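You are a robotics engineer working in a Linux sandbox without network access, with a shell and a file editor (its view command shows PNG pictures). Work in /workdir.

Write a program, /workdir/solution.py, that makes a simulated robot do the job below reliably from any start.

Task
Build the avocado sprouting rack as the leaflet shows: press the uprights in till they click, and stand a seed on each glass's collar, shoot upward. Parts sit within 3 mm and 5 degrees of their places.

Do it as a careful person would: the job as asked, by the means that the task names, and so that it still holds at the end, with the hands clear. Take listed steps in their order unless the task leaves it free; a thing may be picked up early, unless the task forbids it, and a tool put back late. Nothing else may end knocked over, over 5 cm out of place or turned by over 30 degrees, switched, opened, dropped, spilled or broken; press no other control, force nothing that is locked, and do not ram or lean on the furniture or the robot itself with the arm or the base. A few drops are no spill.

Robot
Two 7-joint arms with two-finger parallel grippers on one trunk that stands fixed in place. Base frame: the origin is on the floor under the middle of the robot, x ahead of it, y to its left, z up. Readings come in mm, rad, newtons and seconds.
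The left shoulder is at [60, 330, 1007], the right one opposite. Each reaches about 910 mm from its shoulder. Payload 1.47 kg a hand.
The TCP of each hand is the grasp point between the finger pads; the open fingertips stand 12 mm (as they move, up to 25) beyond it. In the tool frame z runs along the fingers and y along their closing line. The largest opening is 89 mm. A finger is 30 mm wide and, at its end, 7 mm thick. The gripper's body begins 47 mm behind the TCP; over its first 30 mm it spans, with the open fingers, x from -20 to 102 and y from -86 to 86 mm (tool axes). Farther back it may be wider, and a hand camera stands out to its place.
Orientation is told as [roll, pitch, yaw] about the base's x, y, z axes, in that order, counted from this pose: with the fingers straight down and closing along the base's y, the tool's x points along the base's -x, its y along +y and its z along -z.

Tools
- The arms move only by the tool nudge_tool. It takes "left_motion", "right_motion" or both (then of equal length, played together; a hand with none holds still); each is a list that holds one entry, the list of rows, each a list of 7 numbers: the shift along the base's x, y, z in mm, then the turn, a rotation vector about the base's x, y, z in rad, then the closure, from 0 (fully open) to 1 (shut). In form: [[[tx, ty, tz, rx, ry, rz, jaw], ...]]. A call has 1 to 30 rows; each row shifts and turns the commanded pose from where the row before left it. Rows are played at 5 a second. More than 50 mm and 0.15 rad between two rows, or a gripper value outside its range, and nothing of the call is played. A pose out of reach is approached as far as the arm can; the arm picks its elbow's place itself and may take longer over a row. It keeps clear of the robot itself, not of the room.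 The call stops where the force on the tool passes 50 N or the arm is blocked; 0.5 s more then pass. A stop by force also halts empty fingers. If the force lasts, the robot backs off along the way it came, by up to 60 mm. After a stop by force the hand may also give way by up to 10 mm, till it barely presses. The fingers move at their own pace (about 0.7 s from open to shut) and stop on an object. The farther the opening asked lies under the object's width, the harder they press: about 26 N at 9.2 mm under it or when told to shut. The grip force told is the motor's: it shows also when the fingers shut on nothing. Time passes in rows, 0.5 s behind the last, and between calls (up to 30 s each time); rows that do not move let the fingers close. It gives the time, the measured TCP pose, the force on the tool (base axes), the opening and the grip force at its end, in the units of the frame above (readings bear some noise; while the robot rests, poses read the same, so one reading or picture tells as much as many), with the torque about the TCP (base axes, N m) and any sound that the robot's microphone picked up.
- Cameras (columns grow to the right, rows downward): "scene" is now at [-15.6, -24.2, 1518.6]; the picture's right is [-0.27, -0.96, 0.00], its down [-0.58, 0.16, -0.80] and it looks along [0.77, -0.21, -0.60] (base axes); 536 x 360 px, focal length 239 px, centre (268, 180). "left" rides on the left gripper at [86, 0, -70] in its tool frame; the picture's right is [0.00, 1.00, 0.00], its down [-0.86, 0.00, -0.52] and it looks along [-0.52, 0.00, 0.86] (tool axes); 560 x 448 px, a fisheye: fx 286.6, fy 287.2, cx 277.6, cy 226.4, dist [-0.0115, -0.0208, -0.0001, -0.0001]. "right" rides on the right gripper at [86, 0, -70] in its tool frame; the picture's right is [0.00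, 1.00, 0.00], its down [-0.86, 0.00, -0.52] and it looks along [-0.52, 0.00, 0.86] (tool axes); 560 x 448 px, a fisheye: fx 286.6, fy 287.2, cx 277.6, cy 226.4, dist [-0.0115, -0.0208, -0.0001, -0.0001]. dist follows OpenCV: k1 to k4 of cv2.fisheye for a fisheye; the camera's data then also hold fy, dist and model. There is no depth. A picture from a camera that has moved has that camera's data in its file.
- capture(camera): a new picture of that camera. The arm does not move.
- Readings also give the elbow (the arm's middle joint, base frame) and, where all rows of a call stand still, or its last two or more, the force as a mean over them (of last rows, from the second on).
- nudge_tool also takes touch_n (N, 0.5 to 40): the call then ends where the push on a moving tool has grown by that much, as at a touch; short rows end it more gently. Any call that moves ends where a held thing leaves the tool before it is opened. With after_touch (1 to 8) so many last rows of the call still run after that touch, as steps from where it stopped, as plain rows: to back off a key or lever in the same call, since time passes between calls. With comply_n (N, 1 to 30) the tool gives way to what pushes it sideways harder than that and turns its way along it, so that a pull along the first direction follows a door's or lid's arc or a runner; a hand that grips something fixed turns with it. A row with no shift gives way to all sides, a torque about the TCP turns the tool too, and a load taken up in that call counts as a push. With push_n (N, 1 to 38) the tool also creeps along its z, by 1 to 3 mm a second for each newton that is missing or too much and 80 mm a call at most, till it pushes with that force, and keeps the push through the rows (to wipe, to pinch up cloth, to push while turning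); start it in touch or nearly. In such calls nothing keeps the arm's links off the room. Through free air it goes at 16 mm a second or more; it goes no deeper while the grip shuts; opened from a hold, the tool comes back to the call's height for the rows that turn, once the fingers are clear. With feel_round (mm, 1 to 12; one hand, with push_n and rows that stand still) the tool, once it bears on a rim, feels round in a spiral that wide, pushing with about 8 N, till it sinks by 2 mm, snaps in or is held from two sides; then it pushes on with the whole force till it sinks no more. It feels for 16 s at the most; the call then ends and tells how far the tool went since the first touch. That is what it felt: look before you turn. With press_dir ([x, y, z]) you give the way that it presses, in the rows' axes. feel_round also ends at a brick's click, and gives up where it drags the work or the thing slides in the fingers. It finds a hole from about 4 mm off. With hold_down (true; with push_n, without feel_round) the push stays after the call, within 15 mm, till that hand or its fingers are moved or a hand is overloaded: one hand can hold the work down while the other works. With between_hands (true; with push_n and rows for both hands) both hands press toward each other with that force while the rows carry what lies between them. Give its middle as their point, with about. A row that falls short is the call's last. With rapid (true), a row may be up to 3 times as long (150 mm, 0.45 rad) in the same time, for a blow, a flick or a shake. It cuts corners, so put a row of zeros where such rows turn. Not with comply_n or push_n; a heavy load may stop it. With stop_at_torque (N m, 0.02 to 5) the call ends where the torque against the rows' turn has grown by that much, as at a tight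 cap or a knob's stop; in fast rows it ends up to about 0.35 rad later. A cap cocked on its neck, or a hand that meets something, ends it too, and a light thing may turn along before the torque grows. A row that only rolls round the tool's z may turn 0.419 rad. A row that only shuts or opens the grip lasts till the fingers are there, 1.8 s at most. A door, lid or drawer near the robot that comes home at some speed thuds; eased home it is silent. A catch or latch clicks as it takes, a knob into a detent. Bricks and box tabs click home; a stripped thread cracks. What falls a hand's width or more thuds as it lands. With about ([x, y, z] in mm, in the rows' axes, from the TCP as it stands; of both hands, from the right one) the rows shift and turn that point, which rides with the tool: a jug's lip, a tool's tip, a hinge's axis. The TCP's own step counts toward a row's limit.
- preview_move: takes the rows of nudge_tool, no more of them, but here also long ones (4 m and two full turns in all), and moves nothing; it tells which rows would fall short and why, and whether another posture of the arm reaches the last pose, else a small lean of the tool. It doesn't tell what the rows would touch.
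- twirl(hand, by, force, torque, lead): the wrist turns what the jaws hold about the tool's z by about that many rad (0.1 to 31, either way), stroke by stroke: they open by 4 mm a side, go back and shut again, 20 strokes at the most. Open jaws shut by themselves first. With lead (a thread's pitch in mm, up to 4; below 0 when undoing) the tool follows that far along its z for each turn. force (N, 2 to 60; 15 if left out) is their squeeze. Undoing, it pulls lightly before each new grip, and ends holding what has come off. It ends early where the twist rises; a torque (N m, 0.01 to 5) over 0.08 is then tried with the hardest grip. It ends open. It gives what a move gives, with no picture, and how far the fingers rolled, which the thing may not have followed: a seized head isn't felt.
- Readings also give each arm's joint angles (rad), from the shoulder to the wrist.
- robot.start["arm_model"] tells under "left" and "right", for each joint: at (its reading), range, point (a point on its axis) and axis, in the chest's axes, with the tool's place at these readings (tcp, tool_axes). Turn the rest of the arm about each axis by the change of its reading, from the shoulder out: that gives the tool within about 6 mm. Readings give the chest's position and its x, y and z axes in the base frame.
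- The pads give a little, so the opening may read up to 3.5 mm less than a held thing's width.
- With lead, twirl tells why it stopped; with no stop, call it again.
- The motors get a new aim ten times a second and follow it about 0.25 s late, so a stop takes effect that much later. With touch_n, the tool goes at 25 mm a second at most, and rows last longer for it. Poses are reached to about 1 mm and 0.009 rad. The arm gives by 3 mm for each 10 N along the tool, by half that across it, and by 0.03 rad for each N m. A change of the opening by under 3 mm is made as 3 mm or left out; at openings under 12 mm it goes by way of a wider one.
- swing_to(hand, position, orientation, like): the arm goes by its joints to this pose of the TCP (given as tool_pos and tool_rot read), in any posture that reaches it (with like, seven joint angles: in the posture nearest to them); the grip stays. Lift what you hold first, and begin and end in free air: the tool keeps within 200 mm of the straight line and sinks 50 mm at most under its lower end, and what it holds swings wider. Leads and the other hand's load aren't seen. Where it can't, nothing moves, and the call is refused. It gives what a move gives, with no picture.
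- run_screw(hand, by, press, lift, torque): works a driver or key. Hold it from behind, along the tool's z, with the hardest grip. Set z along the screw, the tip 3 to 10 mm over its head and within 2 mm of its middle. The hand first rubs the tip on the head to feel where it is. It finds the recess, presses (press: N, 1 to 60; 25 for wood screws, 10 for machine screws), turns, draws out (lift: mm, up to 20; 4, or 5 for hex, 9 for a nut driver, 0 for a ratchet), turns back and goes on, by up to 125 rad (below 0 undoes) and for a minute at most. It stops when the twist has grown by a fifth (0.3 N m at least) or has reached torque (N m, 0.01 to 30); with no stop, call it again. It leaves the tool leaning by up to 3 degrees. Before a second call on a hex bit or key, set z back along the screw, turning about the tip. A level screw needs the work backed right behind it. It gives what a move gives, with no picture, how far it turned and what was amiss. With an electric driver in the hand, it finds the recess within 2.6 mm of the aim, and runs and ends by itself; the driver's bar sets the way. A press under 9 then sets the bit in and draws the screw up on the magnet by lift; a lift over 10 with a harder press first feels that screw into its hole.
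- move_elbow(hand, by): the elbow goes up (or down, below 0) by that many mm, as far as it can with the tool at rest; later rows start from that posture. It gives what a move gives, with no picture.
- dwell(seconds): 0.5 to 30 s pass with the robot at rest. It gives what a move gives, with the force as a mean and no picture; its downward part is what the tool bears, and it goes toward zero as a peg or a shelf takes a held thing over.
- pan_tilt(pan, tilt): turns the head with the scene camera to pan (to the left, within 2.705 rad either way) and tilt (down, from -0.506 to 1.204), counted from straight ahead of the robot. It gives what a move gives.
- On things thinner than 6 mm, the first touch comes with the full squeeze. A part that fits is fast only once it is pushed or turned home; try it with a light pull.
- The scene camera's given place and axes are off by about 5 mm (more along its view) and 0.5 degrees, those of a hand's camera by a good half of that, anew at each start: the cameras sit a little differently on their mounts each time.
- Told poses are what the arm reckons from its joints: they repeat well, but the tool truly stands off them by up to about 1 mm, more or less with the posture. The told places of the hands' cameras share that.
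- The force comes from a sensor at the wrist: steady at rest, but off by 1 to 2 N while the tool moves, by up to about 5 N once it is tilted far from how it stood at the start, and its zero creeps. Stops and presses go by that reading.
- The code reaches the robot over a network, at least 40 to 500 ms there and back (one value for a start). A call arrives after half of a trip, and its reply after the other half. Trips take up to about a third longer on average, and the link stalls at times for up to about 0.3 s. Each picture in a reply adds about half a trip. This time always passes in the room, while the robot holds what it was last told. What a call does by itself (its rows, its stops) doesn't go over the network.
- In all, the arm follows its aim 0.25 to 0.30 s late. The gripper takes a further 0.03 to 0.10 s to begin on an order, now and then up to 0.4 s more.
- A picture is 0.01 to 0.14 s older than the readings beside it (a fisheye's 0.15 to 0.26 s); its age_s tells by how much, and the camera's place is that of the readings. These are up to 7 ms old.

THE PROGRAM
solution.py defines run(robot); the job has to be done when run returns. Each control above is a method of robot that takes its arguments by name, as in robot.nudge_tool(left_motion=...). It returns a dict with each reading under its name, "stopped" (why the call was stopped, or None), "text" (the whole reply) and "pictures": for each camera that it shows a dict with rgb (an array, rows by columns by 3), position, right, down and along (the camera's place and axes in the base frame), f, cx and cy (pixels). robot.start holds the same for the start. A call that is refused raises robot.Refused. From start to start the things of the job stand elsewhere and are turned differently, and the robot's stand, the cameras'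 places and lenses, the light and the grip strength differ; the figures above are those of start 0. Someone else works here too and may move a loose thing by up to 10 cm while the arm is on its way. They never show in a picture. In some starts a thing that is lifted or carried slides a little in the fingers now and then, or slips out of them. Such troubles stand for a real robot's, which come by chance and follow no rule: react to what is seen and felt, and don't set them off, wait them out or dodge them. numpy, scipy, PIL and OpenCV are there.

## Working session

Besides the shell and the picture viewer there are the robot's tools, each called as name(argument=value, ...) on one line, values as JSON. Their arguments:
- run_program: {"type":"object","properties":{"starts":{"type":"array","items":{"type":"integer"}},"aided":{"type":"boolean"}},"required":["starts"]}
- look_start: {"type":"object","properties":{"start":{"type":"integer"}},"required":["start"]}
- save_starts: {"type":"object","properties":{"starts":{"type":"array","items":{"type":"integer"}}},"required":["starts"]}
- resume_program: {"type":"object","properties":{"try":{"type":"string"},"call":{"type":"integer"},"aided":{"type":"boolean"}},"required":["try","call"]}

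Start 0 reads:
t: 0.0
left_tool_pos: [452.5, 96.8, 1037.2]
left_tool_rot: [0.0, 0.0, 0.002]
left_ft_force: [0.0, 0.0, 0.0]
left_wrist_torque: [0.0, 0.0, 0.0]
left_gripper_width: 88.8
left_grasp_force: 0.1
left_joint angles: [0.478, -0.077, 0.056, 1.925, 0.005, 1.293, -2.609]
left_elbow: [84.9, 314.0, 1302.9]
right_tool_pos: [384.8, -256.9, 1089.7]
right_tool_rot: [0.0, 0.0, 0.002]
right_ft_force: [0.0, 0.0, 0.0]
right_wrist_torque: [0.0, 0.0, 0.0]
right_gripper_width: 88.8
right_grasp_force: 0.1
right_joint angles: [1.306, -0.744, -0.712, 2.122, -0.459, 1.621, -2.429]
right_elbow: [49.1, -502.1, 1250.0]
chest position: [-0.0, -0.1, 1007.1]
chest axes: [[1.0, 0.0004, 0.0], [-0.0004, 1.0, 0.0], [0.0, 0.0, 1.0]]
head pan, tilt: [-0.272, 0.648]
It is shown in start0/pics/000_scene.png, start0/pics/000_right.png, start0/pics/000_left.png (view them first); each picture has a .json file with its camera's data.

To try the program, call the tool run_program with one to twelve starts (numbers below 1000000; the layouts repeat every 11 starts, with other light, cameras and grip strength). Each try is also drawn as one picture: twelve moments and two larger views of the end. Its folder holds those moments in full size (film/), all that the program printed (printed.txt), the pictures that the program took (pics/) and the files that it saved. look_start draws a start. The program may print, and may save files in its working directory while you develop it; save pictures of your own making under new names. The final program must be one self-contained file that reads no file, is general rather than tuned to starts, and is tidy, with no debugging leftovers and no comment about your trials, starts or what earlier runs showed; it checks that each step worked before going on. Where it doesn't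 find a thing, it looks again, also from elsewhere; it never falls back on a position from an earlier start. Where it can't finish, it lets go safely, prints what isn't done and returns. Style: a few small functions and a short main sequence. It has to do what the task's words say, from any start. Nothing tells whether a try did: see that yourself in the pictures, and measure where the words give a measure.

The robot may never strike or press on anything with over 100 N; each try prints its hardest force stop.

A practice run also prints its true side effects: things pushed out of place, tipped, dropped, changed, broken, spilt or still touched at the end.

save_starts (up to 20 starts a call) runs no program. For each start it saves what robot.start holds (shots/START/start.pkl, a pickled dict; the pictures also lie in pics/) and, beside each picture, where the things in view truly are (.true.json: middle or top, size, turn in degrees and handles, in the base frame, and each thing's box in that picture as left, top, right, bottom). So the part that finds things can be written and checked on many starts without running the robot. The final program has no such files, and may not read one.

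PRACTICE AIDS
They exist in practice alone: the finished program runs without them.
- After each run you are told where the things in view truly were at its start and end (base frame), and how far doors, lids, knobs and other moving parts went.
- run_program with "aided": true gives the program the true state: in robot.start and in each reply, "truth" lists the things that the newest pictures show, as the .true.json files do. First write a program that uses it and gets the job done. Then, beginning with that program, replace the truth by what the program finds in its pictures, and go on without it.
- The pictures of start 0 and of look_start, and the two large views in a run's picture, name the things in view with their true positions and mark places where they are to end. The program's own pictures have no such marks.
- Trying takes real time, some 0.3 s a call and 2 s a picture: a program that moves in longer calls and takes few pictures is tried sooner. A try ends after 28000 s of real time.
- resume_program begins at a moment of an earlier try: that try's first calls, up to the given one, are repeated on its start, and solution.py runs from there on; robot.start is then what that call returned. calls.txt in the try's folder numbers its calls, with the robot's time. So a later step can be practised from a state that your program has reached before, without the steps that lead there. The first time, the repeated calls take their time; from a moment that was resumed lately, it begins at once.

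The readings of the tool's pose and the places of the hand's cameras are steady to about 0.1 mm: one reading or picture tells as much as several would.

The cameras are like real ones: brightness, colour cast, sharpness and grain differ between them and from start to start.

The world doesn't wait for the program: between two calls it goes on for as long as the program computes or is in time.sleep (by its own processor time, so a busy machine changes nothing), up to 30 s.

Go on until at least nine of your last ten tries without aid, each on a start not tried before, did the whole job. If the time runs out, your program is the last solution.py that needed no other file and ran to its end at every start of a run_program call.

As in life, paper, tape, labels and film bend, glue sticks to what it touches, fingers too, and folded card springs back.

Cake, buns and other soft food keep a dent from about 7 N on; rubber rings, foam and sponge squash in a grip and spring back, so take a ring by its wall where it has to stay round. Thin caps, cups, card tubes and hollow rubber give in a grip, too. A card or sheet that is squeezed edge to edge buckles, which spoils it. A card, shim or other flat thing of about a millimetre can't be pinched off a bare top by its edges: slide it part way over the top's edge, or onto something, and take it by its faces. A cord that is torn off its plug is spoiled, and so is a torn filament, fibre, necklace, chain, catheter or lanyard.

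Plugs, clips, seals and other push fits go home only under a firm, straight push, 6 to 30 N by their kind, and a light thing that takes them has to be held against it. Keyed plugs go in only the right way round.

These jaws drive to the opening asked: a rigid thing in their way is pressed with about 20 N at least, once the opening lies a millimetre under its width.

```bash
cd /workdir; ls -laR . | head -50; cat start0/pics/*.json; nproc; free -g; python3 -c "import cv2, scipy, numpy; print(cv2.__version__, scipy.__version__, numpy.__version__)"
```

```text
.:
total 16
drwxr-xr-x  4 agent agent 4096 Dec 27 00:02 .
drwxr-xr-x 22 root  root  4096 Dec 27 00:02 ..
drwxr-xr-x  2 agent agent 4096 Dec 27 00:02 pics
drwxr-xr-x  3 agent agent 4096 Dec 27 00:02 start0

./pics:
total 8
drwxr-xr-x 2 agent agent 4096 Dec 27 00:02 .
drwxr-xr-x 4 agent agent 4096 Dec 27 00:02 ..

./start0:
total 12
drwxr-xr-x 3 agent agent 4096 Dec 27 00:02 .
drwxr-xr-x 4 agent agent 4096 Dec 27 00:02 ..
drwxr-xr-x 2 agent agent 4096 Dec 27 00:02 pics

./start0/pics:
total 972
drwxr-xr-x 2 agent agent   4096 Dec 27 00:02 .
drwxr-xr-x 3 agent agent   4096 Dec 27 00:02 ..
-rw-r--r-- 1 agent agent    273 Jan  1  1970 000_left.json
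-rw-r--r-- 1 agent agent 349771 Jan  1  1970 000_left.png
-rw-r--r-- 1 agent agent    275 Jan  1  1970 000_right.json
-rw-r--r-- 1 agent agent 357612 Jan  1  1970 000_right.png
-rw-r--r-- 1 agent agent    197 Jan  1  1970 000_scene.json
-rw-r--r-- 1 agent agent 259490 Jan  1  1970 000_scene.png
{"position": [366.7, 98.0, 1107.1], "right": [-0.0002, 1.0, -0.0008], "down": [0.8559, 0.0006, 0.5173], "along": [0.5173, -0.0005, -0.8559], "f": 286.6, "cx": 277.6, "cy": 226.4, "fy": 287.2, "dist": [-0.0115, -0.0208, -0.0001, -0.0001], "model": "fisheye", "age_s": 0.222}{"position": [297.6, -257.6, 1160.5], "right": [-0.0008, 1.0, -0.0007], "down": [0.8559, 0.0011, 0.5172], "along": [0.5172, -0.0002, -0.8559], "f": 286.6, "cx": 277.6, "cy": 226.4, "fy": 287.2, "dist": [-0.0115, -0.0208, -0.0001, -0.0001], "model": "fisheye", "age_s": 0.188}{"position": [-15.6, -24.2, 1518.6], "right": [-0.2692, -0.9631, 0.0], "down": [-0.5803, 0.1622, -0.7981], "along": [0.7686, -0.2149, -0.6025], "f": 239.1, "cx": 268.0, "cy": 180.0, "age_s": 0.043}2
               total        used        free      shared  buff/cache   available
Mem:               3           0           3           0           0           3
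Swap:              0           0           0
4.12.0 1.16.1 2.3.5
```

View /workdir/start0/pics/000_scene.png

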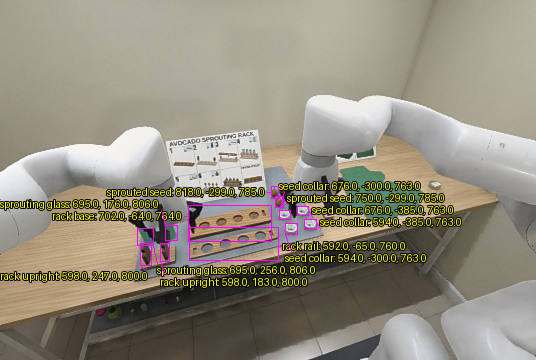

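View /workdir/start0/pics/000_right.png

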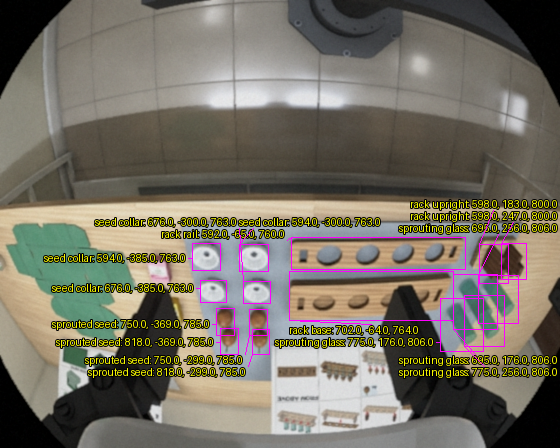

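View /workdir/start0/pics/000_left.png

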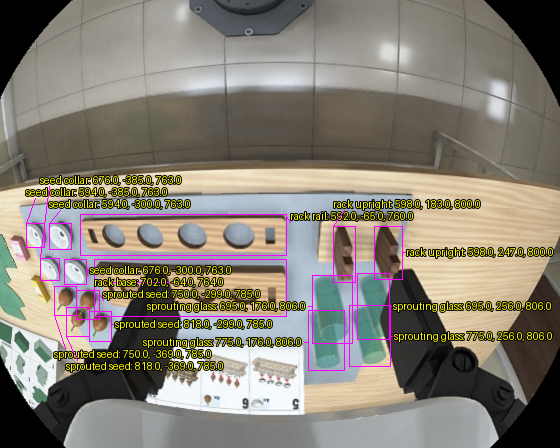

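save_starts(starts=[0,1,2,3,4,5,6,7,8,9,10])

```text
shots/0: start.pkl, pics/000_scene.true.json, pics/000_right.true.json, pics/000_left.true.json
shots/1: start.pkl, pics/000_scene.true.json, pics/000_right.true.json, pics/000_left.true.json
shots/2: start.pkl, pics/000_scene.true.json, pics/000_right.true.json, pics/000_left.true.json
shots/3: start.pkl, pics/000_scene.true.json, pics/000_right.true.json, pics/000_left.true.json
shots/4: start.pkl, pics/000_scene.true.json, pics/000_right.true.json, pics/000_left.true.json
shots/5: start.pkl, pics/000_scene.true.json, pics/000_right.true.json, pics/000_left.true.json
shots/6: start.pkl, pics/000_scene.true.json, pics/000_right.true.json, pics/000_left.true.json
shots/7: start.pkl, pics/000_scene.true.json, pics/000_right.true.json, pics/000_left.true.json
shots/8: start.pkl, pics/000_scene.true.json, pics/000_right.true.json, pics/000_left.true.json
shots/9: start.pkl, pics/000_scene.true.json, pics/000_right.true.json, pics/000_left.true.json
shots/10: start.pkl, pics/000_scene.true.json, pics/000_right.true.json, pics/000_left.true.json
```

```bash
cd /workdir; ls -R shots/0; cat shots/0/pics/000_scene.true.json; echo; python3 -c "
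import pickle
s=pickle.load(open('shots/0/start.pkl','rb'))
for k,v in s.items():
    if k=='pictures':
        for c,p in v.items(): print(c,{a:(b if a!='rgb' else b.shape) for a,b in p.items()})
    else: print(k,v)
"
```

```text
shots/0:
pics
start.pkl

shots/0/pics:
000_left.json
000_left.png
000_left.true.json
000_right.json
000_right.png
000_right.true.json
000_scene.json
000_scene.png
000_scene.true.json
{"time_s": 0.0, "things": [{"name": "rack base", "centre": [702.0, -64.0, 764.0], "size": [344.0, 96.0, 20.0], "yaw": -90.0, "tilt": 0, "foot_top_z": [754.0, 774.0], "box": [188, 205, 271, 241]}, {"name": "sprouting glass", "centre": [695.0, 176.0, 806.0], "size": [42.0, 42.0, 104.0], "yaw": -90.0, "tilt": 0, "foot_top_z": [754.0, 858.0], "box": [165, 225, 177, 240]}, {"name": "sprouting glass", "centre": [695.0, 256.0, 806.0], "size": [42.0, 42.0, 104.0], "yaw": -90.0, "tilt": 0, "foot_top_z": [754.0, 858.0], "box": [137, 228, 153, 245]}, {"name": "sprouting glass", "centre": [775.0, 176.0, 806.0], "size": [42.0, 42.0, 104.0], "yaw": -90.0, "tilt": 0, "foot_top_z": [754.0, 858.0]}, {"name": "sprouting glass", "centre": [775.0, 256.0, 806.0], "size": [42.0, 42.0, 104.0], "yaw": -90.0, "tilt": 0, "foot_top_z": [754.0, 858.0]}, {"name": "rack rail", "centre": [592.0, -65.0, 760.0], "size": [344.0, 58.0, 12.0], "yaw": -90.0, "tilt": 0, "foot_top_z": [754.0, 766.0], "box": [189, 227, 278, 260]}, {"name": "seed collar", "centre": [594.0, -300.0, 763.0], "size": [49.0, 49.0, 19.0], "yaw": -90.0, "tilt": 0, "foot_top_z": [754.0, 773.0], "box": [285, 223, 297, 234]}, {"name": "sprouted seed", "centre": [750.0, -299.0, 785.0], "size": [37.0, 36.0, 62.0], "yaw": -90.0, "tilt": 0, "foot_top_z": [754.0, 816.0], "box": [275, 196, 283, 207]}, {"name": "seed collar", "centre":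 [594.0, -385.0, 763.0], "size": [49.0, 49.0, 19.0], "yaw": -90.0, "tilt": 0, "foot_top_z": [754.0, 773.0], "box": [304, 219, 316, 229]}, {"name": "sprouted seed", "centre": [750.0, -369.0, 785.0], "size": [37.0, 36.0, 62.0], "yaw": -40.0, "tilt": 0, "foot_top_z": [754.0, 816.0]}, {"name": "seed collar", "centre": [676.0, -300.0, 763.0], "size": [49.0, 49.0, 19.0], "yaw": -90.0, "tilt": 0, "foot_top_z": [754.0, 773.0], "box": [279, 210, 290, 219]}, {"name": "sprouted seed", "centre": [818.0, -299.0, 785.0], "size": [37.0, 36.0, 62.0], "yaw": 10.0, "tilt": 0, "foot_top_z": [754.0, 816.0], "box": [271, 186, 278, 198]}, {"name": "seed collar", "centre": [676.0, -385.0, 763.0], "size": [49.0, 49.0, 19.0], "yaw": -90.0, "tilt": 0, "foot_top_z": [754.0, 773.0], "box": [297, 206, 308, 215]}, {"name": "sprouted seed", "centre": [818.0, -369.0, 785.0], "size": [37.0, 36.0, 62.0], "yaw": 60.0, "tilt": 0, "foot_top_z": [754.0, 816.0]}, {"name": "rack upright", "centre": [598.0, 247.0, 800.0], "size": [12.0, 56.0, 81.0], "yaw": -90.0, "tilt": 0, "foot_top_z": [760.0, 841.0], "box": [140, 243, 151, 265]}, {"name": "rack upright", "centre": [598.0, 183.0, 800.0], "size": [12.0, 56.0, 81.0], "yaw": -90.0, "tilt": 0, "foot_top_z": [760.0, 841.0], "box": [160, 243, 169, 261]}]}
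stopped None
text t: 0.0
left_tool_pos: [452.5, 96.8, 1037.2]
left_tool_rot: [0.0, 0.0, 0.002]
left_ft_force: [0.0, 0.0, 0.0]
left_wrist_torque: [0.0, 0.0, 0.0]
left_gripper_width: 88.8
left_grasp_force: 0.1
left_joint angles: [0.478, -0.077, 0.056, 1.925, 0.005, 1.293, -2.609]
left_elbow: [84.9, 314.0, 1302.9]
right_tool_pos: [384.8, -256.9, 1089.7]
right_tool_rot: [0.0, 0.0, 0.002]
right_ft_force: [0.0, 0.0, 0.0]
right_wrist_torque: [0.0, 0.0, 0.0]
right_gripper_width: 88.8
right_grasp_force: 0.1
right_joint angles: [1.306, -0.744, -0.712, 2.122, -0.459, 1.621, -2.429]
right_elbow: [49.1, -502.1, 1250.0]
chest position: [-0.0, -0.1, 1007.1]
chest axes: [[1.0, 0.0004, 0.0], [-0.0004, 1.0, 0.0], [0.0, 0.0, 1.0]]
head pan, tilt: [-0.272, 0.648]
t 0.0
left_tool_pos [452.5, 96.8, 1037.2]
left_tool_rot [0.0, 0.0, 0.002]
left_ft_force [0.0, 0.0, 0.0]
left_wrist_torque [0.0, 0.0, 0.0]
left_gripper_width 88.8
left_grasp_force 0.1
left_joint angles [0.478, -0.077, 0.056, 1.925, 0.005, 1.293, -2.609]
left_elbow [84.9, 314.0, 1302.9]
right_tool_pos [384.8, -256.9, 1089.7]
right_tool_rot [0.0, 0.0, 0.002]
right_ft_force [0.0, 0.0, 0.0]
right_wrist_torque [0.0, 0.0, 0.0]
right_gripper_width 88.8
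right_grasp_force 0.1
right_joint angles [1.306, -0.744, -0.712, 2.122, -0.459, 1.621, -2.429]
right_elbow [49.1, -502.1, 1250.0]
chest position [-0.0, -0.1, 1007.1]
chest axes [[1.0, 0.0004, 0.0], [-0.0004, 1.0, 0.0], [0.0, 0.0, 1.0]]
head pan, tilt [-0.272, 0.648]
scene {'position': array([ -15.6,  -24.2, 1518.6]), 'right': array([-0.2692, -0.9631,  0.    ]), 'down': array([-0.5803,  0.1622, -0.7981]), 'along': array([ 0.7686, -0.2149, -0.6025]), 'f': 239.1, 'cx': 268.0, 'cy': 180.0, 'age_s': 0.043, 'rgb': (360, 536, 3)}
right {'position': array([ 297.6, -257.6, 1160.5]), 'right': array([-8.e-04,  1.e+00, -7.e-04]), 'down': array([0.8559, 0.0011, 0.5172]), 'along': array([ 5.172e-01, -2.000e-04, -8.559e-01]), 'f': 286.6, 'cx': 277.6, 'cy': 226.4, 'fy': 287.2, 'dist': array([-0.0115, -0.0208, -0.0001, -0.0001]), 'model': 'fisheye', 'age_s': 0.188, 'rgb': (448, 560, 3)}
left {'position': array([ 366.7,   98. , 1107.1]), 'right': array([-2.e-04,  1.e+00, -8.e-04]), 'down': array([8.559e-01, 6.000e-04, 5.173e-01]), 'along': array([ 5.173e-01, -5.000e-04, -8.559e-01]), 'f': 286.6, 'cx': 277.6, 'cy': 226.4, 'fy': 287.2, 'dist': array([-0.0115, -0.0208, -0.0001, -0.0001]), 'model': 'fisheye', 'age_s': 0.222, 'rgb': (448, 560, 3)}
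arm_model {'left': {'at': [0.47822, -0.07662, 0.05568, 1.92475, 0.00454, 1.29311, -2.60857], 'range': [[-3.05433, 3.05433], [-2.02458, 2.05949], [-3.05433, 3.05433], [-0.05236, 3.15905], [-3.05433, 3.05433], [-1.65806, 3.10669], [-3.05433, 3.05433]], 'point': [[60.0, 330.0, 0.0], [60.0, 330.0, 0.0], [40.1, 340.3, 292.1], [85.2, 313.7, 296.2], [387.0, 135.3, 276.9], [387.0, 135.3, 276.9], [452.5, 96.7, 179.9]], 'axis': [[0.0, 0.0, -1.0], [0.4602, 0.8878, 0.0], [0.0679, -0.0352, -0.9971], [0.5088, 0.8609, 0.0043], [-0.8286, 0.4883, 0.274], [0.5077, 0.8615, -0.0001], [-0.0001, 0.0002, 1.0]], 'slides': [False, False, False, False, False, False, False], 'tcp': [452.5, 96.7, 30.1], 'tool_axes': [[-1.0, -0.0006, -0.0001], [-0.0006, 1.0, -0.0002], [0.0001, -0.0002, -1.0]]}, 'right': {'at': [1.30516, -0.74351, -0.71227, 2.12162, -0.4592, 1.62228, -2.4288], 'range': [[-3.05433, 3.05433], [-2.02458, 2.05949], [-3.05433, 3.05433], [-0.05236, 3.15905], [-3.05433, 3.05433], [-1.65806, 3.10669], [-3.05433, 3.05433]], 'point': [[60.0, -330.0, 0.0], [60.0, -330.0, 0.0], [7.9, -521.4, 215.7], [48.7, -502.2, 242.6], [327.1, -306.5, 329.5], [327.1, -306.5, 329.5], [384.5, -256.8, 232.5]], 'axis': [[0.0, 0.0, 1.0], [-0.9649, 0.2625, 0.0], [-0.1777, -0.6532, 0.7361], [-0.6041, 0.6629, 0.4424], [0.755, 0.6538, 0.0513], [-0.6546, 0.756, -0.0003], [0.0001, -0.0003, -1.0]], 'slides': [False, False, False, False, False, False, False], 'tcp': [384.6, -256.9, 82.7], 'tool_axes': [[-1.0, -0.0008, -0.0001], [-0.0008, 1.0, -0.0003], [0.0001, -0.0003, -1.0]]}}
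```

```bash
cd /workdir; python3 -c "
import pickle,json
for i in range(11):
    s=pickle.load(open(f'shots/{i}/start.pkl','rb'))
    print('=====',i,s['left_tool_pos'],s['left_tool_rot'],s['right_tool_pos'],s['right_tool_rot'],s['chest position'],s['head pan, tilt'], s['pictures']['scene']['f'], s['pictures']['left']['f'])
    seen={}
    for c in ['scene','left','right']:
        for t in json.load(open(f'shots/{i}/pics/000_{c}.true.json'))['things']:
            seen[(t['name'],tuple(t['centre']))]=t
    for k in sorted(seen): t=seen[k]; print('  ',t['name'],t['centre'],t['size'],t['yaw'],t['foot_top_z'])
"
python3 -c "
from PIL import Image
import pickle
W=Image.new('RGB',(536*3,360*4))
for i in range(11):
    s=pickle.load(open(f'/workdir/shots/{i}/start.pkl','rb'))
    W.paste(Image.fromarray(s['pictures']['scene']['rgb']),((i%3)*536,(i//3)*360))
W.save('/workdir/pics/scenes.png')
"
```

```text
===== 0 [452.5, 96.8, 1037.2] [0.0, 0.0, 0.002] [384.8, -256.9, 1089.7] [0.0, 0.0, 0.002] [-0.0, -0.1, 1007.1] [-0.272, 0.648] 239.1 286.6
   rack base [702.0, -64.0, 764.0] [344.0, 96.0, 20.0] -90.0 [754.0, 774.0]
   rack rail [592.0, -65.0, 760.0] [344.0, 58.0, 12.0] -90.0 [754.0, 766.0]
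   rack upright [598.0, 183.0, 800.0] [12.0, 56.0, 81.0] -90.0 [760.0, 841.0]
   rack upright [598.0, 247.0, 800.0] [12.0, 56.0, 81.0] -90.0 [760.0, 841.0]
   seed collar [594.0, -385.0, 763.0] [49.0, 49.0, 19.0] -90.0 [754.0, 773.0]
   seed collar [594.0, -300.0, 763.0] [49.0, 49.0, 19.0] -90.0 [754.0, 773.0]
   seed collar [676.0, -385.0, 763.0] [49.0, 49.0, 19.0] -90.0 [754.0, 773.0]
   seed collar [676.0, -300.0, 763.0] [49.0, 49.0, 19.0] -90.0 [754.0, 773.0]
   sprouted seed [750.0, -369.0, 785.0] [37.0, 36.0, 62.0] -40.0 [754.0, 816.0]
   sprouted seed [750.0, -299.0, 785.0] [37.0, 36.0, 62.0] -90.0 [754.0, 816.0]
   sprouted seed [818.0, -369.0, 785.0] [37.0, 36.0, 62.0] 60.0 [754.0, 816.0]
   sprouted seed [818.0, -299.0, 785.0] [37.0, 36.0, 62.0] 10.0 [754.0, 816.0]
   sprouting glass [695.0, 176.0, 806.0] [42.0, 42.0, 104.0] -90.0 [754.0, 858.0]
   sprouting glass [695.0, 256.0, 806.0] [42.0, 42.0, 104.0] -90.0 [754.0, 858.0]
   sprouting glass [775.0, 176.0, 806.0] [42.0, 42.0, 104.0] -90.0 [754.0, 858.0]
   sprouting glass [775.0, 256.0, 806.0] [42.0, 42.0, 104.0] -90.0 [754.0, 858.0]
===== 1 [459.0, 59.2, 1021.6] [0.0, 0.0, 0.0] [439.3, -349.9, 1020.6] [0.0, 0.002, 0.0] [0.0, -0.0, 1006.9] [-0.133, 0.836] 278.2 286.6
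   rack base [705.0, -77.0, 764.0] [344.0, 96.0, 20.0] -87.0 [754.0, 774.0]
   rack rail [595.0, -83.0, 760.0] [344.0, 58.0, 12.0] -87.0 [754.0, 766.0]
   rack upright [586.0, 229.0, 800.0] [12.0, 56.0, 81.0] -87.0 [760.0, 841.0]
   rack upright [590.0, 165.0, 800.0] [12.0, 56.0, 81.0] -87.0 [760.0, 841.0]
   seed collar [608.0, -317.0, 763.0] [49.0, 49.0, 19.0] -87.0 [754.0, 773.0]
   seed collar [612.0, -402.0, 763.0] [49.0, 49.0, 19.0] -87.0 [754.0, 773.0]
   seed collar [690.0, -313.0, 763.0] [49.0, 49.0, 19.0] -87.0 [754.0, 773.0]
   seed collar [694.0, -398.0, 763.0] [49.0, 49.0, 19.0] -87.0 [754.0, 773.0]
   sprouted seed [763.0, -309.0, 785.0] [37.0, 36.0, 62.0] -87.0 [754.0, 816.0]
   sprouted seed [767.0, -379.0, 785.0] [37.0, 36.0, 62.0] -37.0 [754.0, 816.0]
   sprouted seed [831.0, -305.0, 785.0] [37.0, 36.0, 62.0] 13.0 [754.0, 816.0]
   sprouted seed [835.0, -375.0, 785.0] [37.0, 36.0, 62.0] 63.0 [754.0, 816.0]
   sprouting glass [683.0, 242.0, 806.0] [42.0, 42.0, 104.0] -87.0 [754.0, 858.0]
   sprouting glass [687.0, 163.0, 806.0] [42.0, 42.0, 104.0] -87.0 [754.0, 858.0]
   sprouting glass [763.0, 247.0, 806.0] [42.0, 42.0, 104.0] -87.0 [754.0, 858.0]
   sprouting glass [767.0, 167.0, 806.0] [42.0, 42.0, 104.0] -87.0 [754.0, 858.0]
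===== 2 [467.0, 647.2, 1030.4] [0.0, 0.0, 0.0] [402.1, -227.9, 1097.7] [-0.002, 0.002, 0.002] [-0.3, 0.1, 1007.0] [0.028, 0.805] 263.4 286.6
   rack base [695.0, -7.0, 764.0] [344.0, 96.0, 20.0] -90.0 [754.0, 774.0]
   rack rail [585.0, -6.0, 760.0] [344.0, 58.0, 12.0] -90.0 [754.0, 766.0]
   rack upright [594.0, 242.0, 800.0] [12.0, 56.0, 81.0] -90.0 [760.0, 841.0]
   rack upright [594.0, 306.0, 800.0] [12.0, 56.0, 81.0] -90.0 [760.0, 841.0]
   seed collar [584.0, -326.0, 763.0] [49.0, 49.0, 19.0] -90.0 [754.0, 773.0]
   seed collar [585.0, -241.0, 763.0] [49.0, 49.0, 19.0] -90.0 [754.0, 773.0]
   seed collar [666.0, -327.0, 763.0] [49.0, 49.0, 19.0] -90.0 [754.0, 773.0]
   seed collar [667.0, -242.0, 763.0] [49.0, 49.0, 19.0] -90.0 [754.0, 773.0]
   sprouted seed [741.0, -312.0, 785.0] [37.0, 36.0, 62.0] -40.0 [754.0, 816.0]
   sprouted seed [741.0, -242.0, 785.0] [37.0, 36.0, 62.0] -90.0 [754.0, 816.0]
   sprouted seed [809.0, -312.0, 785.0] [37.0, 36.0, 62.0] 60.0 [754.0, 816.0]
   sprouted seed [809.0, -242.0, 785.0] [37.0, 36.0, 62.0] 10.0 [754.0, 816.0]
   sprouting glass [691.0, 233.0, 806.0] [42.0, 42.0, 104.0] -90.0 [754.0, 858.0]
   sprouting glass [691.0, 313.0, 806.0] [42.0, 42.0, 104.0] -90.0 [754.0, 858.0]
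   sprouting glass [771.0, 233.0, 806.0] [42.0, 42.0, 104.0] -90.0 [754.0, 858.0]
   sprouting glass [771.0, 313.0, 806.0] [42.0, 42.0, 104.0] -90.0 [754.0, 858.0]
===== 3 [479.7, 630.7, 1024.1] [0.0, 0.0, 0.0] [385.9, -256.3, 1104.5] [-0.001, -0.002, 0.0] [-0.0, -0.2, 1007.0] [-0.086, 0.84] 205.7 286.6
   rack base [703.0, -35.0, 764.0] [344.0, 96.0, 20.0] -88.0 [754.0, 774.0]
   rack rail [593.0, -40.0, 760.0] [344.0, 58.0, 12.0] -88.0 [754.0, 766.0]
   rack upright [588.0, 272.0, 800.0] [12.0, 56.0, 81.0] -88.0 [760.0, 841.0]
   rack upright [590.0, 208.0, 800.0] [12.0, 56.0, 81.0] -88.0 [760.0, 841.0]
   seed collar [603.0, -275.0, 763.0] [49.0, 49.0, 19.0] -88.0 [754.0, 773.0]
   seed collar [607.0, -360.0, 763.0] [49.0, 49.0, 19.0] -88.0 [754.0, 773.0]
   seed collar [685.0, -271.0, 763.0] [49.0, 49.0, 19.0] -88.0 [754.0, 773.0]
   seed collar [689.0, -356.0, 763.0] [49.0, 49.0, 19.0] -88.0 [754.0, 773.0]
   sprouted seed [759.0, -268.0, 785.0] [37.0, 36.0, 62.0] -88.0 [754.0, 816.0]
   sprouted seed [762.0, -338.0, 785.0] [37.0, 36.0, 62.0] -38.0 [754.0, 816.0]
   sprouted seed [827.0, -265.0, 785.0] [37.0, 36.0, 62.0] 12.0 [754.0, 816.0]
   sprouted seed [830.0, -335.0, 785.0] [37.0, 36.0, 62.0] 62.0 [754.0, 816.0]
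   sprouting glass [684.0, 284.0, 806.0] [42.0, 42.0, 104.0] -88.0 [754.0, 858.0]
   sprouting glass [688.0, 204.0, 806.0] [42.0, 42.0, 104.0] -88.0 [754.0, 858.0]
   sprouting glass [764.0, 288.0, 806.0] [42.0, 42.0, 104.0] -88.0 [754.0, 858.0]
   sprouting glass [768.0, 208.0, 806.0] [42.0, 42.0, 104.0] -88.0 [754.0, 858.0]
===== 4 [399.6, 542.1, 1099.9] [0.0, 0.002, -0.003] [381.7, -260.2, 1058.9] [0.002, -0.002, 0.005] [-0.1, 0.0, 1007.0] [0.005, 0.621] 203.7 286.6
   rack base [698.0, -78.0, 764.0] [344.0, 96.0, 20.0] -90.0 [754.0, 774.0]
   rack rail [588.0, -79.0, 760.0] [344.0, 58.0, 12.0] -90.0 [754.0, 766.0]
   rack upright [594.0, 233.0, 800.0] [12.0, 56.0, 81.0] -90.0 [760.0, 841.0]
   rack upright [595.0, 169.0, 800.0] [12.0, 56.0, 81.0] -90.0 [760.0, 841.0]
   seed collar [590.0, -399.0, 763.0] [49.0, 49.0, 19.0] -90.0 [754.0, 773.0]
   seed collar [590.0, -314.0, 763.0] [49.0, 49.0, 19.0] -90.0 [754.0, 773.0]
   seed collar [672.0, -398.0, 763.0] [49.0, 49.0, 19.0] -90.0 [754.0, 773.0]
   seed collar [672.0, -313.0, 763.0] [49.0, 49.0, 19.0] -90.0 [754.0, 773.0]
   sprouted seed [746.0, -383.0, 785.0] [37.0, 36.0, 62.0] -40.0 [754.0, 816.0]
   sprouted seed [746.0, -313.0, 785.0] [37.0, 36.0, 62.0] -90.0 [754.0, 816.0]
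   sprouted seed [814.0, -382.0, 785.0] [37.0, 36.0, 62.0] 60.0 [754.0, 816.0]
   sprouted seed [814.0, -312.0, 785.0] [37.0, 36.0, 62.0] 10.0 [754.0, 816.0]
   sprouting glass [691.0, 242.0, 806.0] [42.0, 42.0, 104.0] -90.0 [754.0, 858.0]
   sprouting glass [692.0, 162.0, 806.0] [42.0, 42.0, 104.0] -90.0 [754.0, 858.0]
   sprouting glass [771.0, 242.0, 806.0] [42.0, 42.0, 104.0] -90.0 [754.0, 858.0]
   sprouting glass [772.0, 162.0, 806.0] [42.0, 42.0, 104.0] -90.0 [754.0, 858.0]
===== 5 [446.3, 123.0, 1013.2] [0.0, 0.0, 0.0] [402.7, -227.4, 1088.1] [0.0, 0.0, 0.0] [-0.0, 0.0, 1006.9] [-0.054, 0.822] 201.4 286.6
   rack base [703.0, -30.0, 764.0] [344.0, 96.0, 20.0] -87.0 [754.0, 774.0]
   rack rail [593.0, -36.0, 760.0] [344.0, 58.0, 12.0] -87.0 [754.0, 766.0]
   rack upright [585.0, 276.0, 800.0] [12.0, 56.0, 81.0] -87.0 [760.0, 841.0]
   rack upright [588.0, 212.0, 800.0] [12.0, 56.0, 81.0] -87.0 [760.0, 841.0]
   seed collar [605.0, -270.0, 763.0] [49.0, 49.0, 19.0] -87.0 [754.0, 773.0]
   seed collar [610.0, -355.0, 763.0] [49.0, 49.0, 19.0] -87.0 [754.0, 773.0]
   seed collar [687.0, -266.0, 763.0] [49.0, 49.0, 19.0] -87.0 [754.0, 773.0]
   seed collar [692.0, -351.0, 763.0] [49.0, 49.0, 19.0] -87.0 [754.0, 773.0]
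   sprouted seed [761.0, -262.0, 785.0] [37.0, 36.0, 62.0] -87.0 [754.0, 816.0]
   sprouted seed [765.0, -332.0, 785.0] [37.0, 36.0, 62.0] -37.0 [754.0, 816.0]
   sprouted seed [829.0, -259.0, 785.0] [37.0, 36.0, 62.0] 13.0 [754.0, 816.0]
   sprouted seed [833.0, -329.0, 785.0] [37.0, 36.0, 62.0] 63.0 [754.0, 816.0]
   sprouting glass [681.0, 289.0, 806.0] [42.0, 42.0, 104.0] -87.0 [754.0, 858.0]
   sprouting glass [686.0, 209.0, 806.0] [42.0, 42.0, 104.0] -87.0 [754.0, 858.0]
   sprouting glass [761.0, 293.0, 806.0] [42.0, 42.0, 104.0] -87.0 [754.0, 858.0]
   sprouting glass [765.0, 214.0, 806.0] [42.0, 42.0, 104.0] -87.0 [754.0, 858.0]
===== 6 [498.0, 602.9, 1028.1] [0.0, 0.0, 0.0] [400.9, -315.5, 1050.8] [0.0, 0.0, 0.001] [0.1, 0.1, 1007.1] [-0.079, 0.81] 251.3 286.6
   rack base [695.0, -80.0, 764.0] [344.0, 96.0, 20.0] -90.0 [754.0, 774.0]
   rack rail [585.0, -79.0, 760.0] [344.0, 58.0, 12.0] -90.0 [754.0, 766.0]
   rack upright [595.0, 169.0, 800.0] [12.0, 56.0, 81.0] -90.0 [760.0, 841.0]
   rack upright [595.0, 233.0, 800.0] [12.0, 56.0, 81.0] -90.0 [760.0, 841.0]
   seed collar [582.0, -399.0, 763.0] [49.0, 49.0, 19.0] -90.0 [754.0, 773.0]
   seed collar [583.0, -314.0, 763.0] [49.0, 49.0, 19.0] -90.0 [754.0, 773.0]
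   seed collar [664.0, -399.0, 763.0] [49.0, 49.0, 19.0] -90.0 [754.0, 773.0]
   seed collar [665.0, -314.0, 763.0] [49.0, 49.0, 19.0] -90.0 [754.0, 773.0]
   sprouted seed [738.0, -385.0, 785.0] [37.0, 36.0, 62.0] -40.0 [754.0, 816.0]
   sprouted seed [739.0, -315.0, 785.0] [37.0, 36.0, 62.0] -90.0 [754.0, 816.0]
   sprouted seed [806.0, -386.0, 785.0] [37.0, 36.0, 62.0] 60.0 [754.0, 816.0]
   sprouted seed [807.0, -316.0, 785.0] [37.0, 36.0, 62.0] 10.0 [754.0, 816.0]
   sprouting glass [692.0, 160.0, 806.0] [42.0, 42.0, 104.0] -90.0 [754.0, 858.0]
   sprouting glass [692.0, 240.0, 806.0] [42.0, 42.0, 104.0] -90.0 [754.0, 858.0]
   sprouting glass [772.0, 160.0, 806.0] [42.0, 42.0, 104.0] -90.0 [754.0, 858.0]
   sprouting glass [772.0, 240.0, 806.0] [42.0, 42.0, 104.0] -90.0 [754.0, 858.0]
===== 7 [384.4, 74.8, 1066.2] [0.0, 0.0, 0.0] [376.6, -268.7, 1089.2] [0.0, 0.0, 0.0] [-0.1, 0.1, 1006.8] [0.005, 0.803] 218.5 286.6
   rack base [698.0, -38.0, 764.0] [344.0, 96.0, 20.0] -88.0 [754.0, 774.0]
   rack rail [588.0, -41.0, 760.0] [344.0, 58.0, 12.0] -88.0 [754.0, 766.0]
   rack upright [587.0, 271.0, 800.0] [12.0, 56.0, 81.0] -88.0 [760.0, 841.0]
   rack upright [589.0, 207.0, 800.0] [12.0, 56.0, 81.0] -88.0 [760.0, 841.0]
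   seed collar [594.0, -276.0, 763.0] [49.0, 49.0, 19.0] -88.0 [754.0, 773.0]
   seed collar [596.0, -361.0, 763.0] [49.0, 49.0, 19.0] -88.0 [754.0, 773.0]
   seed collar [676.0, -274.0, 763.0] [49.0, 49.0, 19.0] -88.0 [754.0, 773.0]
   seed collar [678.0, -359.0, 763.0] [49.0, 49.0, 19.0] -88.0 [754.0, 773.0]
   sprouted seed [750.0, -272.0, 785.0] [37.0, 36.0, 62.0] -88.0 [754.0, 816.0]
   sprouted seed [752.0, -342.0, 785.0] [37.0, 36.0, 62.0] -38.0 [754.0, 816.0]
   sprouted seed [818.0, -270.0, 785.0] [37.0, 36.0, 62.0] 12.0 [754.0, 816.0]
   sprouted seed [820.0, -340.0, 785.0] [37.0, 36.0, 62.0] 62.0 [754.0, 816.0]
   sprouting glass [684.0, 282.0, 806.0] [42.0, 42.0, 104.0] -88.0 [754.0, 858.0]
   sprouting glass [686.0, 202.0, 806.0] [42.0, 42.0, 104.0] -88.0 [754.0, 858.0]
   sprouting glass [764.0, 284.0, 806.0] [42.0, 42.0, 104.0] -88.0 [754.0, 858.0]
   sprouting glass [766.0, 204.0, 806.0] [42.0, 42.0, 104.0] -88.0 [754.0, 858.0]
===== 8 [383.8, 565.7, 1073.2] [0.0, 0.0, 0.0] [412.4, -209.8, 1086.3] [0.0, 0.0, 0.0] [-0.1, -0.0, 1007.1] [-0.072, 0.824] 204.4 286.6
   rack base [699.0, -30.0, 764.0] [344.0, 96.0, 20.0] -90.0 [754.0, 774.0]
   rack rail [589.0, -30.0, 760.0] [344.0, 58.0, 12.0] -90.0 [754.0, 766.0]
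   rack upright [594.0, 282.0, 800.0] [12.0, 56.0, 81.0] -90.0 [760.0, 841.0]
   rack upright [595.0, 218.0, 800.0] [12.0, 56.0, 81.0] -90.0 [760.0, 841.0]
   seed collar [590.0, -265.0, 763.0] [49.0, 49.0, 19.0] -90.0 [754.0, 773.0]
   seed collar [591.0, -350.0, 763.0] [49.0, 49.0, 19.0] -90.0 [754.0, 773.0]
   seed collar [672.0, -265.0, 763.0] [49.0, 49.0, 19.0] -90.0 [754.0, 773.0]
   seed collar [673.0, -350.0, 763.0] [49.0, 49.0, 19.0] -90.0 [754.0, 773.0]
   sprouted seed [746.0, -264.0, 785.0] [37.0, 36.0, 62.0] -90.0 [754.0, 816.0]
   sprouted seed [747.0, -334.0, 785.0] [37.0, 36.0, 62.0] -40.0 [754.0, 816.0]
   sprouted seed [814.0, -264.0, 785.0] [37.0, 36.0, 62.0] 10.0 [754.0, 816.0]
   sprouted seed [815.0, -334.0, 785.0] [37.0, 36.0, 62.0] 60.0 [754.0, 816.0]
   sprouting glass [691.0, 290.0, 806.0] [42.0, 42.0, 104.0] -90.0 [754.0, 858.0]
   sprouting glass [692.0, 210.0, 806.0] [42.0, 42.0, 104.0] -90.0 [754.0, 858.0]
   sprouting glass [771.0, 291.0, 806.0] [42.0, 42.0, 104.0] -90.0 [754.0, 858.0]
   sprouting glass [772.0, 211.0, 806.0] [42.0, 42.0, 104.0] -90.0 [754.0, 858.0]
===== 9 [387.0, 61.0, 1060.1] [0.0, 0.0, 0.002] [469.6, -285.8, 1012.2] [0.0, 0.0, 0.0] [-0.1, 0.2, 1006.9] [-0.138, 0.822] 264.9 286.6
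   rack base [710.0, -78.0, 764.0] [344.0, 96.0, 20.0] -88.0 [754.0, 774.0]
   rack rail [600.0, -83.0, 760.0] [344.0, 58.0, 12.0] -88.0 [754.0, 766.0]
   rack upright [596.0, 229.0, 800.0] [12.0, 56.0, 81.0] -88.0 [760.0, 841.0]
   rack upright [598.0, 165.0, 800.0] [12.0, 56.0, 81.0] -88.0 [760.0, 841.0]
   seed collar [610.0, -318.0, 763.0] [49.0, 49.0, 19.0] -88.0 [754.0, 773.0]
   seed collar [614.0, -403.0, 763.0] [49.0, 49.0, 19.0] -88.0 [754.0, 773.0]
   seed collar [692.0, -314.0, 763.0] [49.0, 49.0, 19.0] -88.0 [754.0, 773.0]
   seed collar [696.0, -399.0, 763.0] [49.0, 49.0, 19.0] -88.0 [754.0, 773.0]
   sprouted seed [766.0, -311.0, 785.0] [37.0, 36.0, 62.0] -88.0 [754.0, 816.0]
   sprouted seed [769.0, -381.0, 785.0] [37.0, 36.0, 62.0] -38.0 [754.0, 816.0]
   sprouted seed [834.0, -308.0, 785.0] [37.0, 36.0, 62.0] 12.0 [754.0, 816.0]
   sprouted seed [837.0, -378.0, 785.0] [37.0, 36.0, 62.0] 62.0 [754.0, 816.0]
   sprouting glass [692.0, 241.0, 806.0] [42.0, 42.0, 104.0] -88.0 [754.0, 858.0]
   sprouting glass [695.0, 161.0, 806.0] [42.0, 42.0, 104.0] -88.0 [754.0, 858.0]
   sprouting glass [772.0, 244.0, 806.0] [42.0, 42.0, 104.0] -88.0 [754.0, 858.0]
   sprouting glass [775.0, 165.0, 806.0] [42.0, 42.0, 104.0] -88.0 [754.0, 858.0]
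===== 10 [489.1, 617.8, 1041.6] [0.002, 0.0, 0.0] [520.1, -321.0, 1004.9] [0.0, -0.002, -0.004] [-0.1, 0.0, 1007.0] [0.002, 0.77] 229.3 286.6
   rack base [704.0, -57.0, 764.0] [344.0, 96.0, 20.0] -87.0 [754.0, 774.0]
   rack rail [594.0, -62.0, 760.0] [344.0, 58.0, 12.0] -87.0 [754.0, 766.0]
   rack upright [586.0, 250.0, 800.0] [12.0, 56.0, 81.0] -87.0 [760.0, 841.0]
   rack upright [589.0, 186.0, 800.0] [12.0, 56.0, 81.0] -87.0 [760.0, 841.0]
   seed collar [605.0, -297.0, 763.0] [49.0, 49.0, 19.0] -87.0 [754.0, 773.0]
   seed collar [609.0, -382.0, 763.0] [49.0, 49.0, 19.0] -87.0 [754.0, 773.0]
   seed collar [687.0, -293.0, 763.0] [49.0, 49.0, 19.0] -87.0 [754.0, 773.0]
   seed collar [691.0, -378.0, 763.0] [49.0, 49.0, 19.0] -87.0 [754.0, 773.0]
   sprouted seed [761.0, -289.0, 785.0] [37.0, 36.0, 62.0] -87.0 [754.0, 816.0]
   sprouted seed [764.0, -359.0, 785.0] [37.0, 36.0, 62.0] -37.0 [754.0, 816.0]
   sprouted seed [829.0, -286.0, 785.0] [37.0, 36.0, 62.0] 13.0 [754.0, 816.0]
   sprouted seed [832.0, -356.0, 785.0] [37.0, 36.0, 62.0] 63.0 [754.0, 816.0]
   sprouting glass [683.0, 262.0, 806.0] [42.0, 42.0, 104.0] -87.0 [754.0, 858.0]
   sprouting glass [687.0, 183.0, 806.0] [42.0, 42.0, 104.0] -87.0 [754.0, 858.0]
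   sprouting glass [763.0, 266.0, 806.0] [42.0, 42.0, 104.0] -87.0 [754.0, 858.0]
   sprouting glass [767.0, 186.0, 806.0] [42.0, 42.0, 104.0] -87.0 [754.0, 858.0]
```

View /workdir/pics/scenes.png

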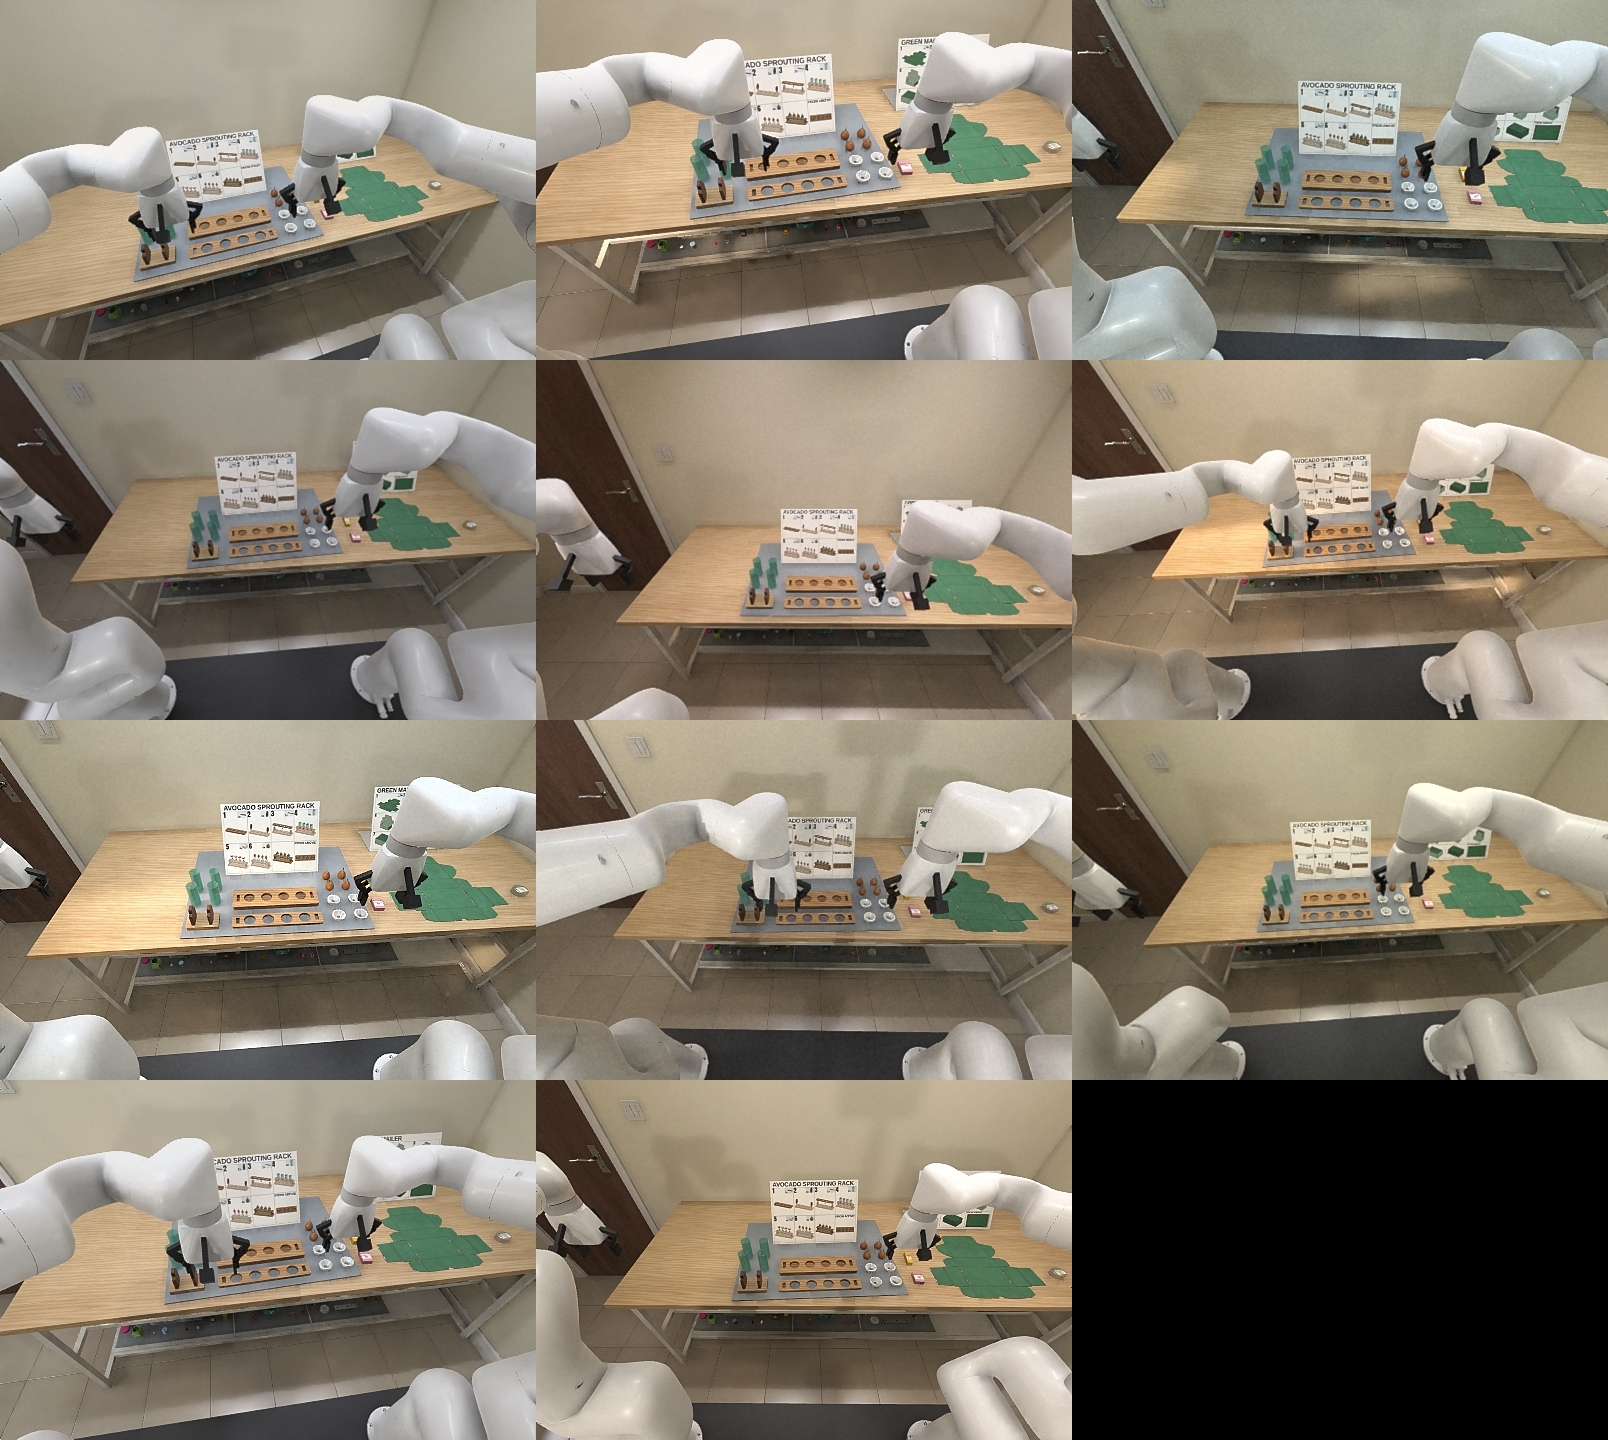

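```bash
mkdir -p /workdir/dev; cd /workdir; cat > solution.py <<'EOF'
import numpy as np, pickle, time
from scipy.spatial.transform import Rotation as Rot
R0=np.diag([-1.,1,-1])
def run(robot):
    st={'r':robot.start}
    def pose(h):
        r=st['r']; return np.array(r[h+'_tool_pos']), Rot.from_euler('xyz',r[h+'_tool_rot'])
    def go(h,p,e,jaw=0):
        p0,q0=pose(h); q1=Rot.from_euler('xyz',e)
        d=np.array(p)-p0; w=(q1*q0.inv()).as_rotvec()
        n=int(max(np.linalg.norm(d)/40,np.linalg.norm(w)/0.12))+1
        rows=[[*(d/n),*(w/n),jaw] for _ in range(n)]
        r=robot.nudge_tool(**{h+'_motion':[[[float(x) for x in row] for row in rows]]})
        st['r']=r
        print(h,p,e,r[h+'_tool_pos'],r[h+'_tool_rot'],r['stopped'],list(r.get('pictures',{})))
        return r
    r=go('left',[450,300,1050],[0,0,0]); print(r['text']); print(r.keys())
    r=go('right',[600,-64,1050],[0,0,0])
    r=robot.capture(camera='right'); print(r['text']); print(r.keys())
    for p,e in [([720,-64,960],[0,-0.7,0]),([780,-10,930],[0,-0.7,0]),([780,-120,930],[0,-0.7,0]),([780,-10,860],[0,-0.7,0]),([780,-120,860],[0,-0.7,0]),([600,-64,900],[0,0,0]),([640,-340,900],[0,0,0]),([760,-340,900],[0,0,0])]:
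        go('right',p,e); robot.capture(camera='right')
    go('right',[500,-340,1000],[0,0,0])
    for p,e in [([600,215,950],[0,0,0]),([720,215,950],[0,0,0]),([700,70,900],[0,0,0])]:
        go('left',p,e); robot.capture(camera='left')
EOF
```

```text
(no output)
```

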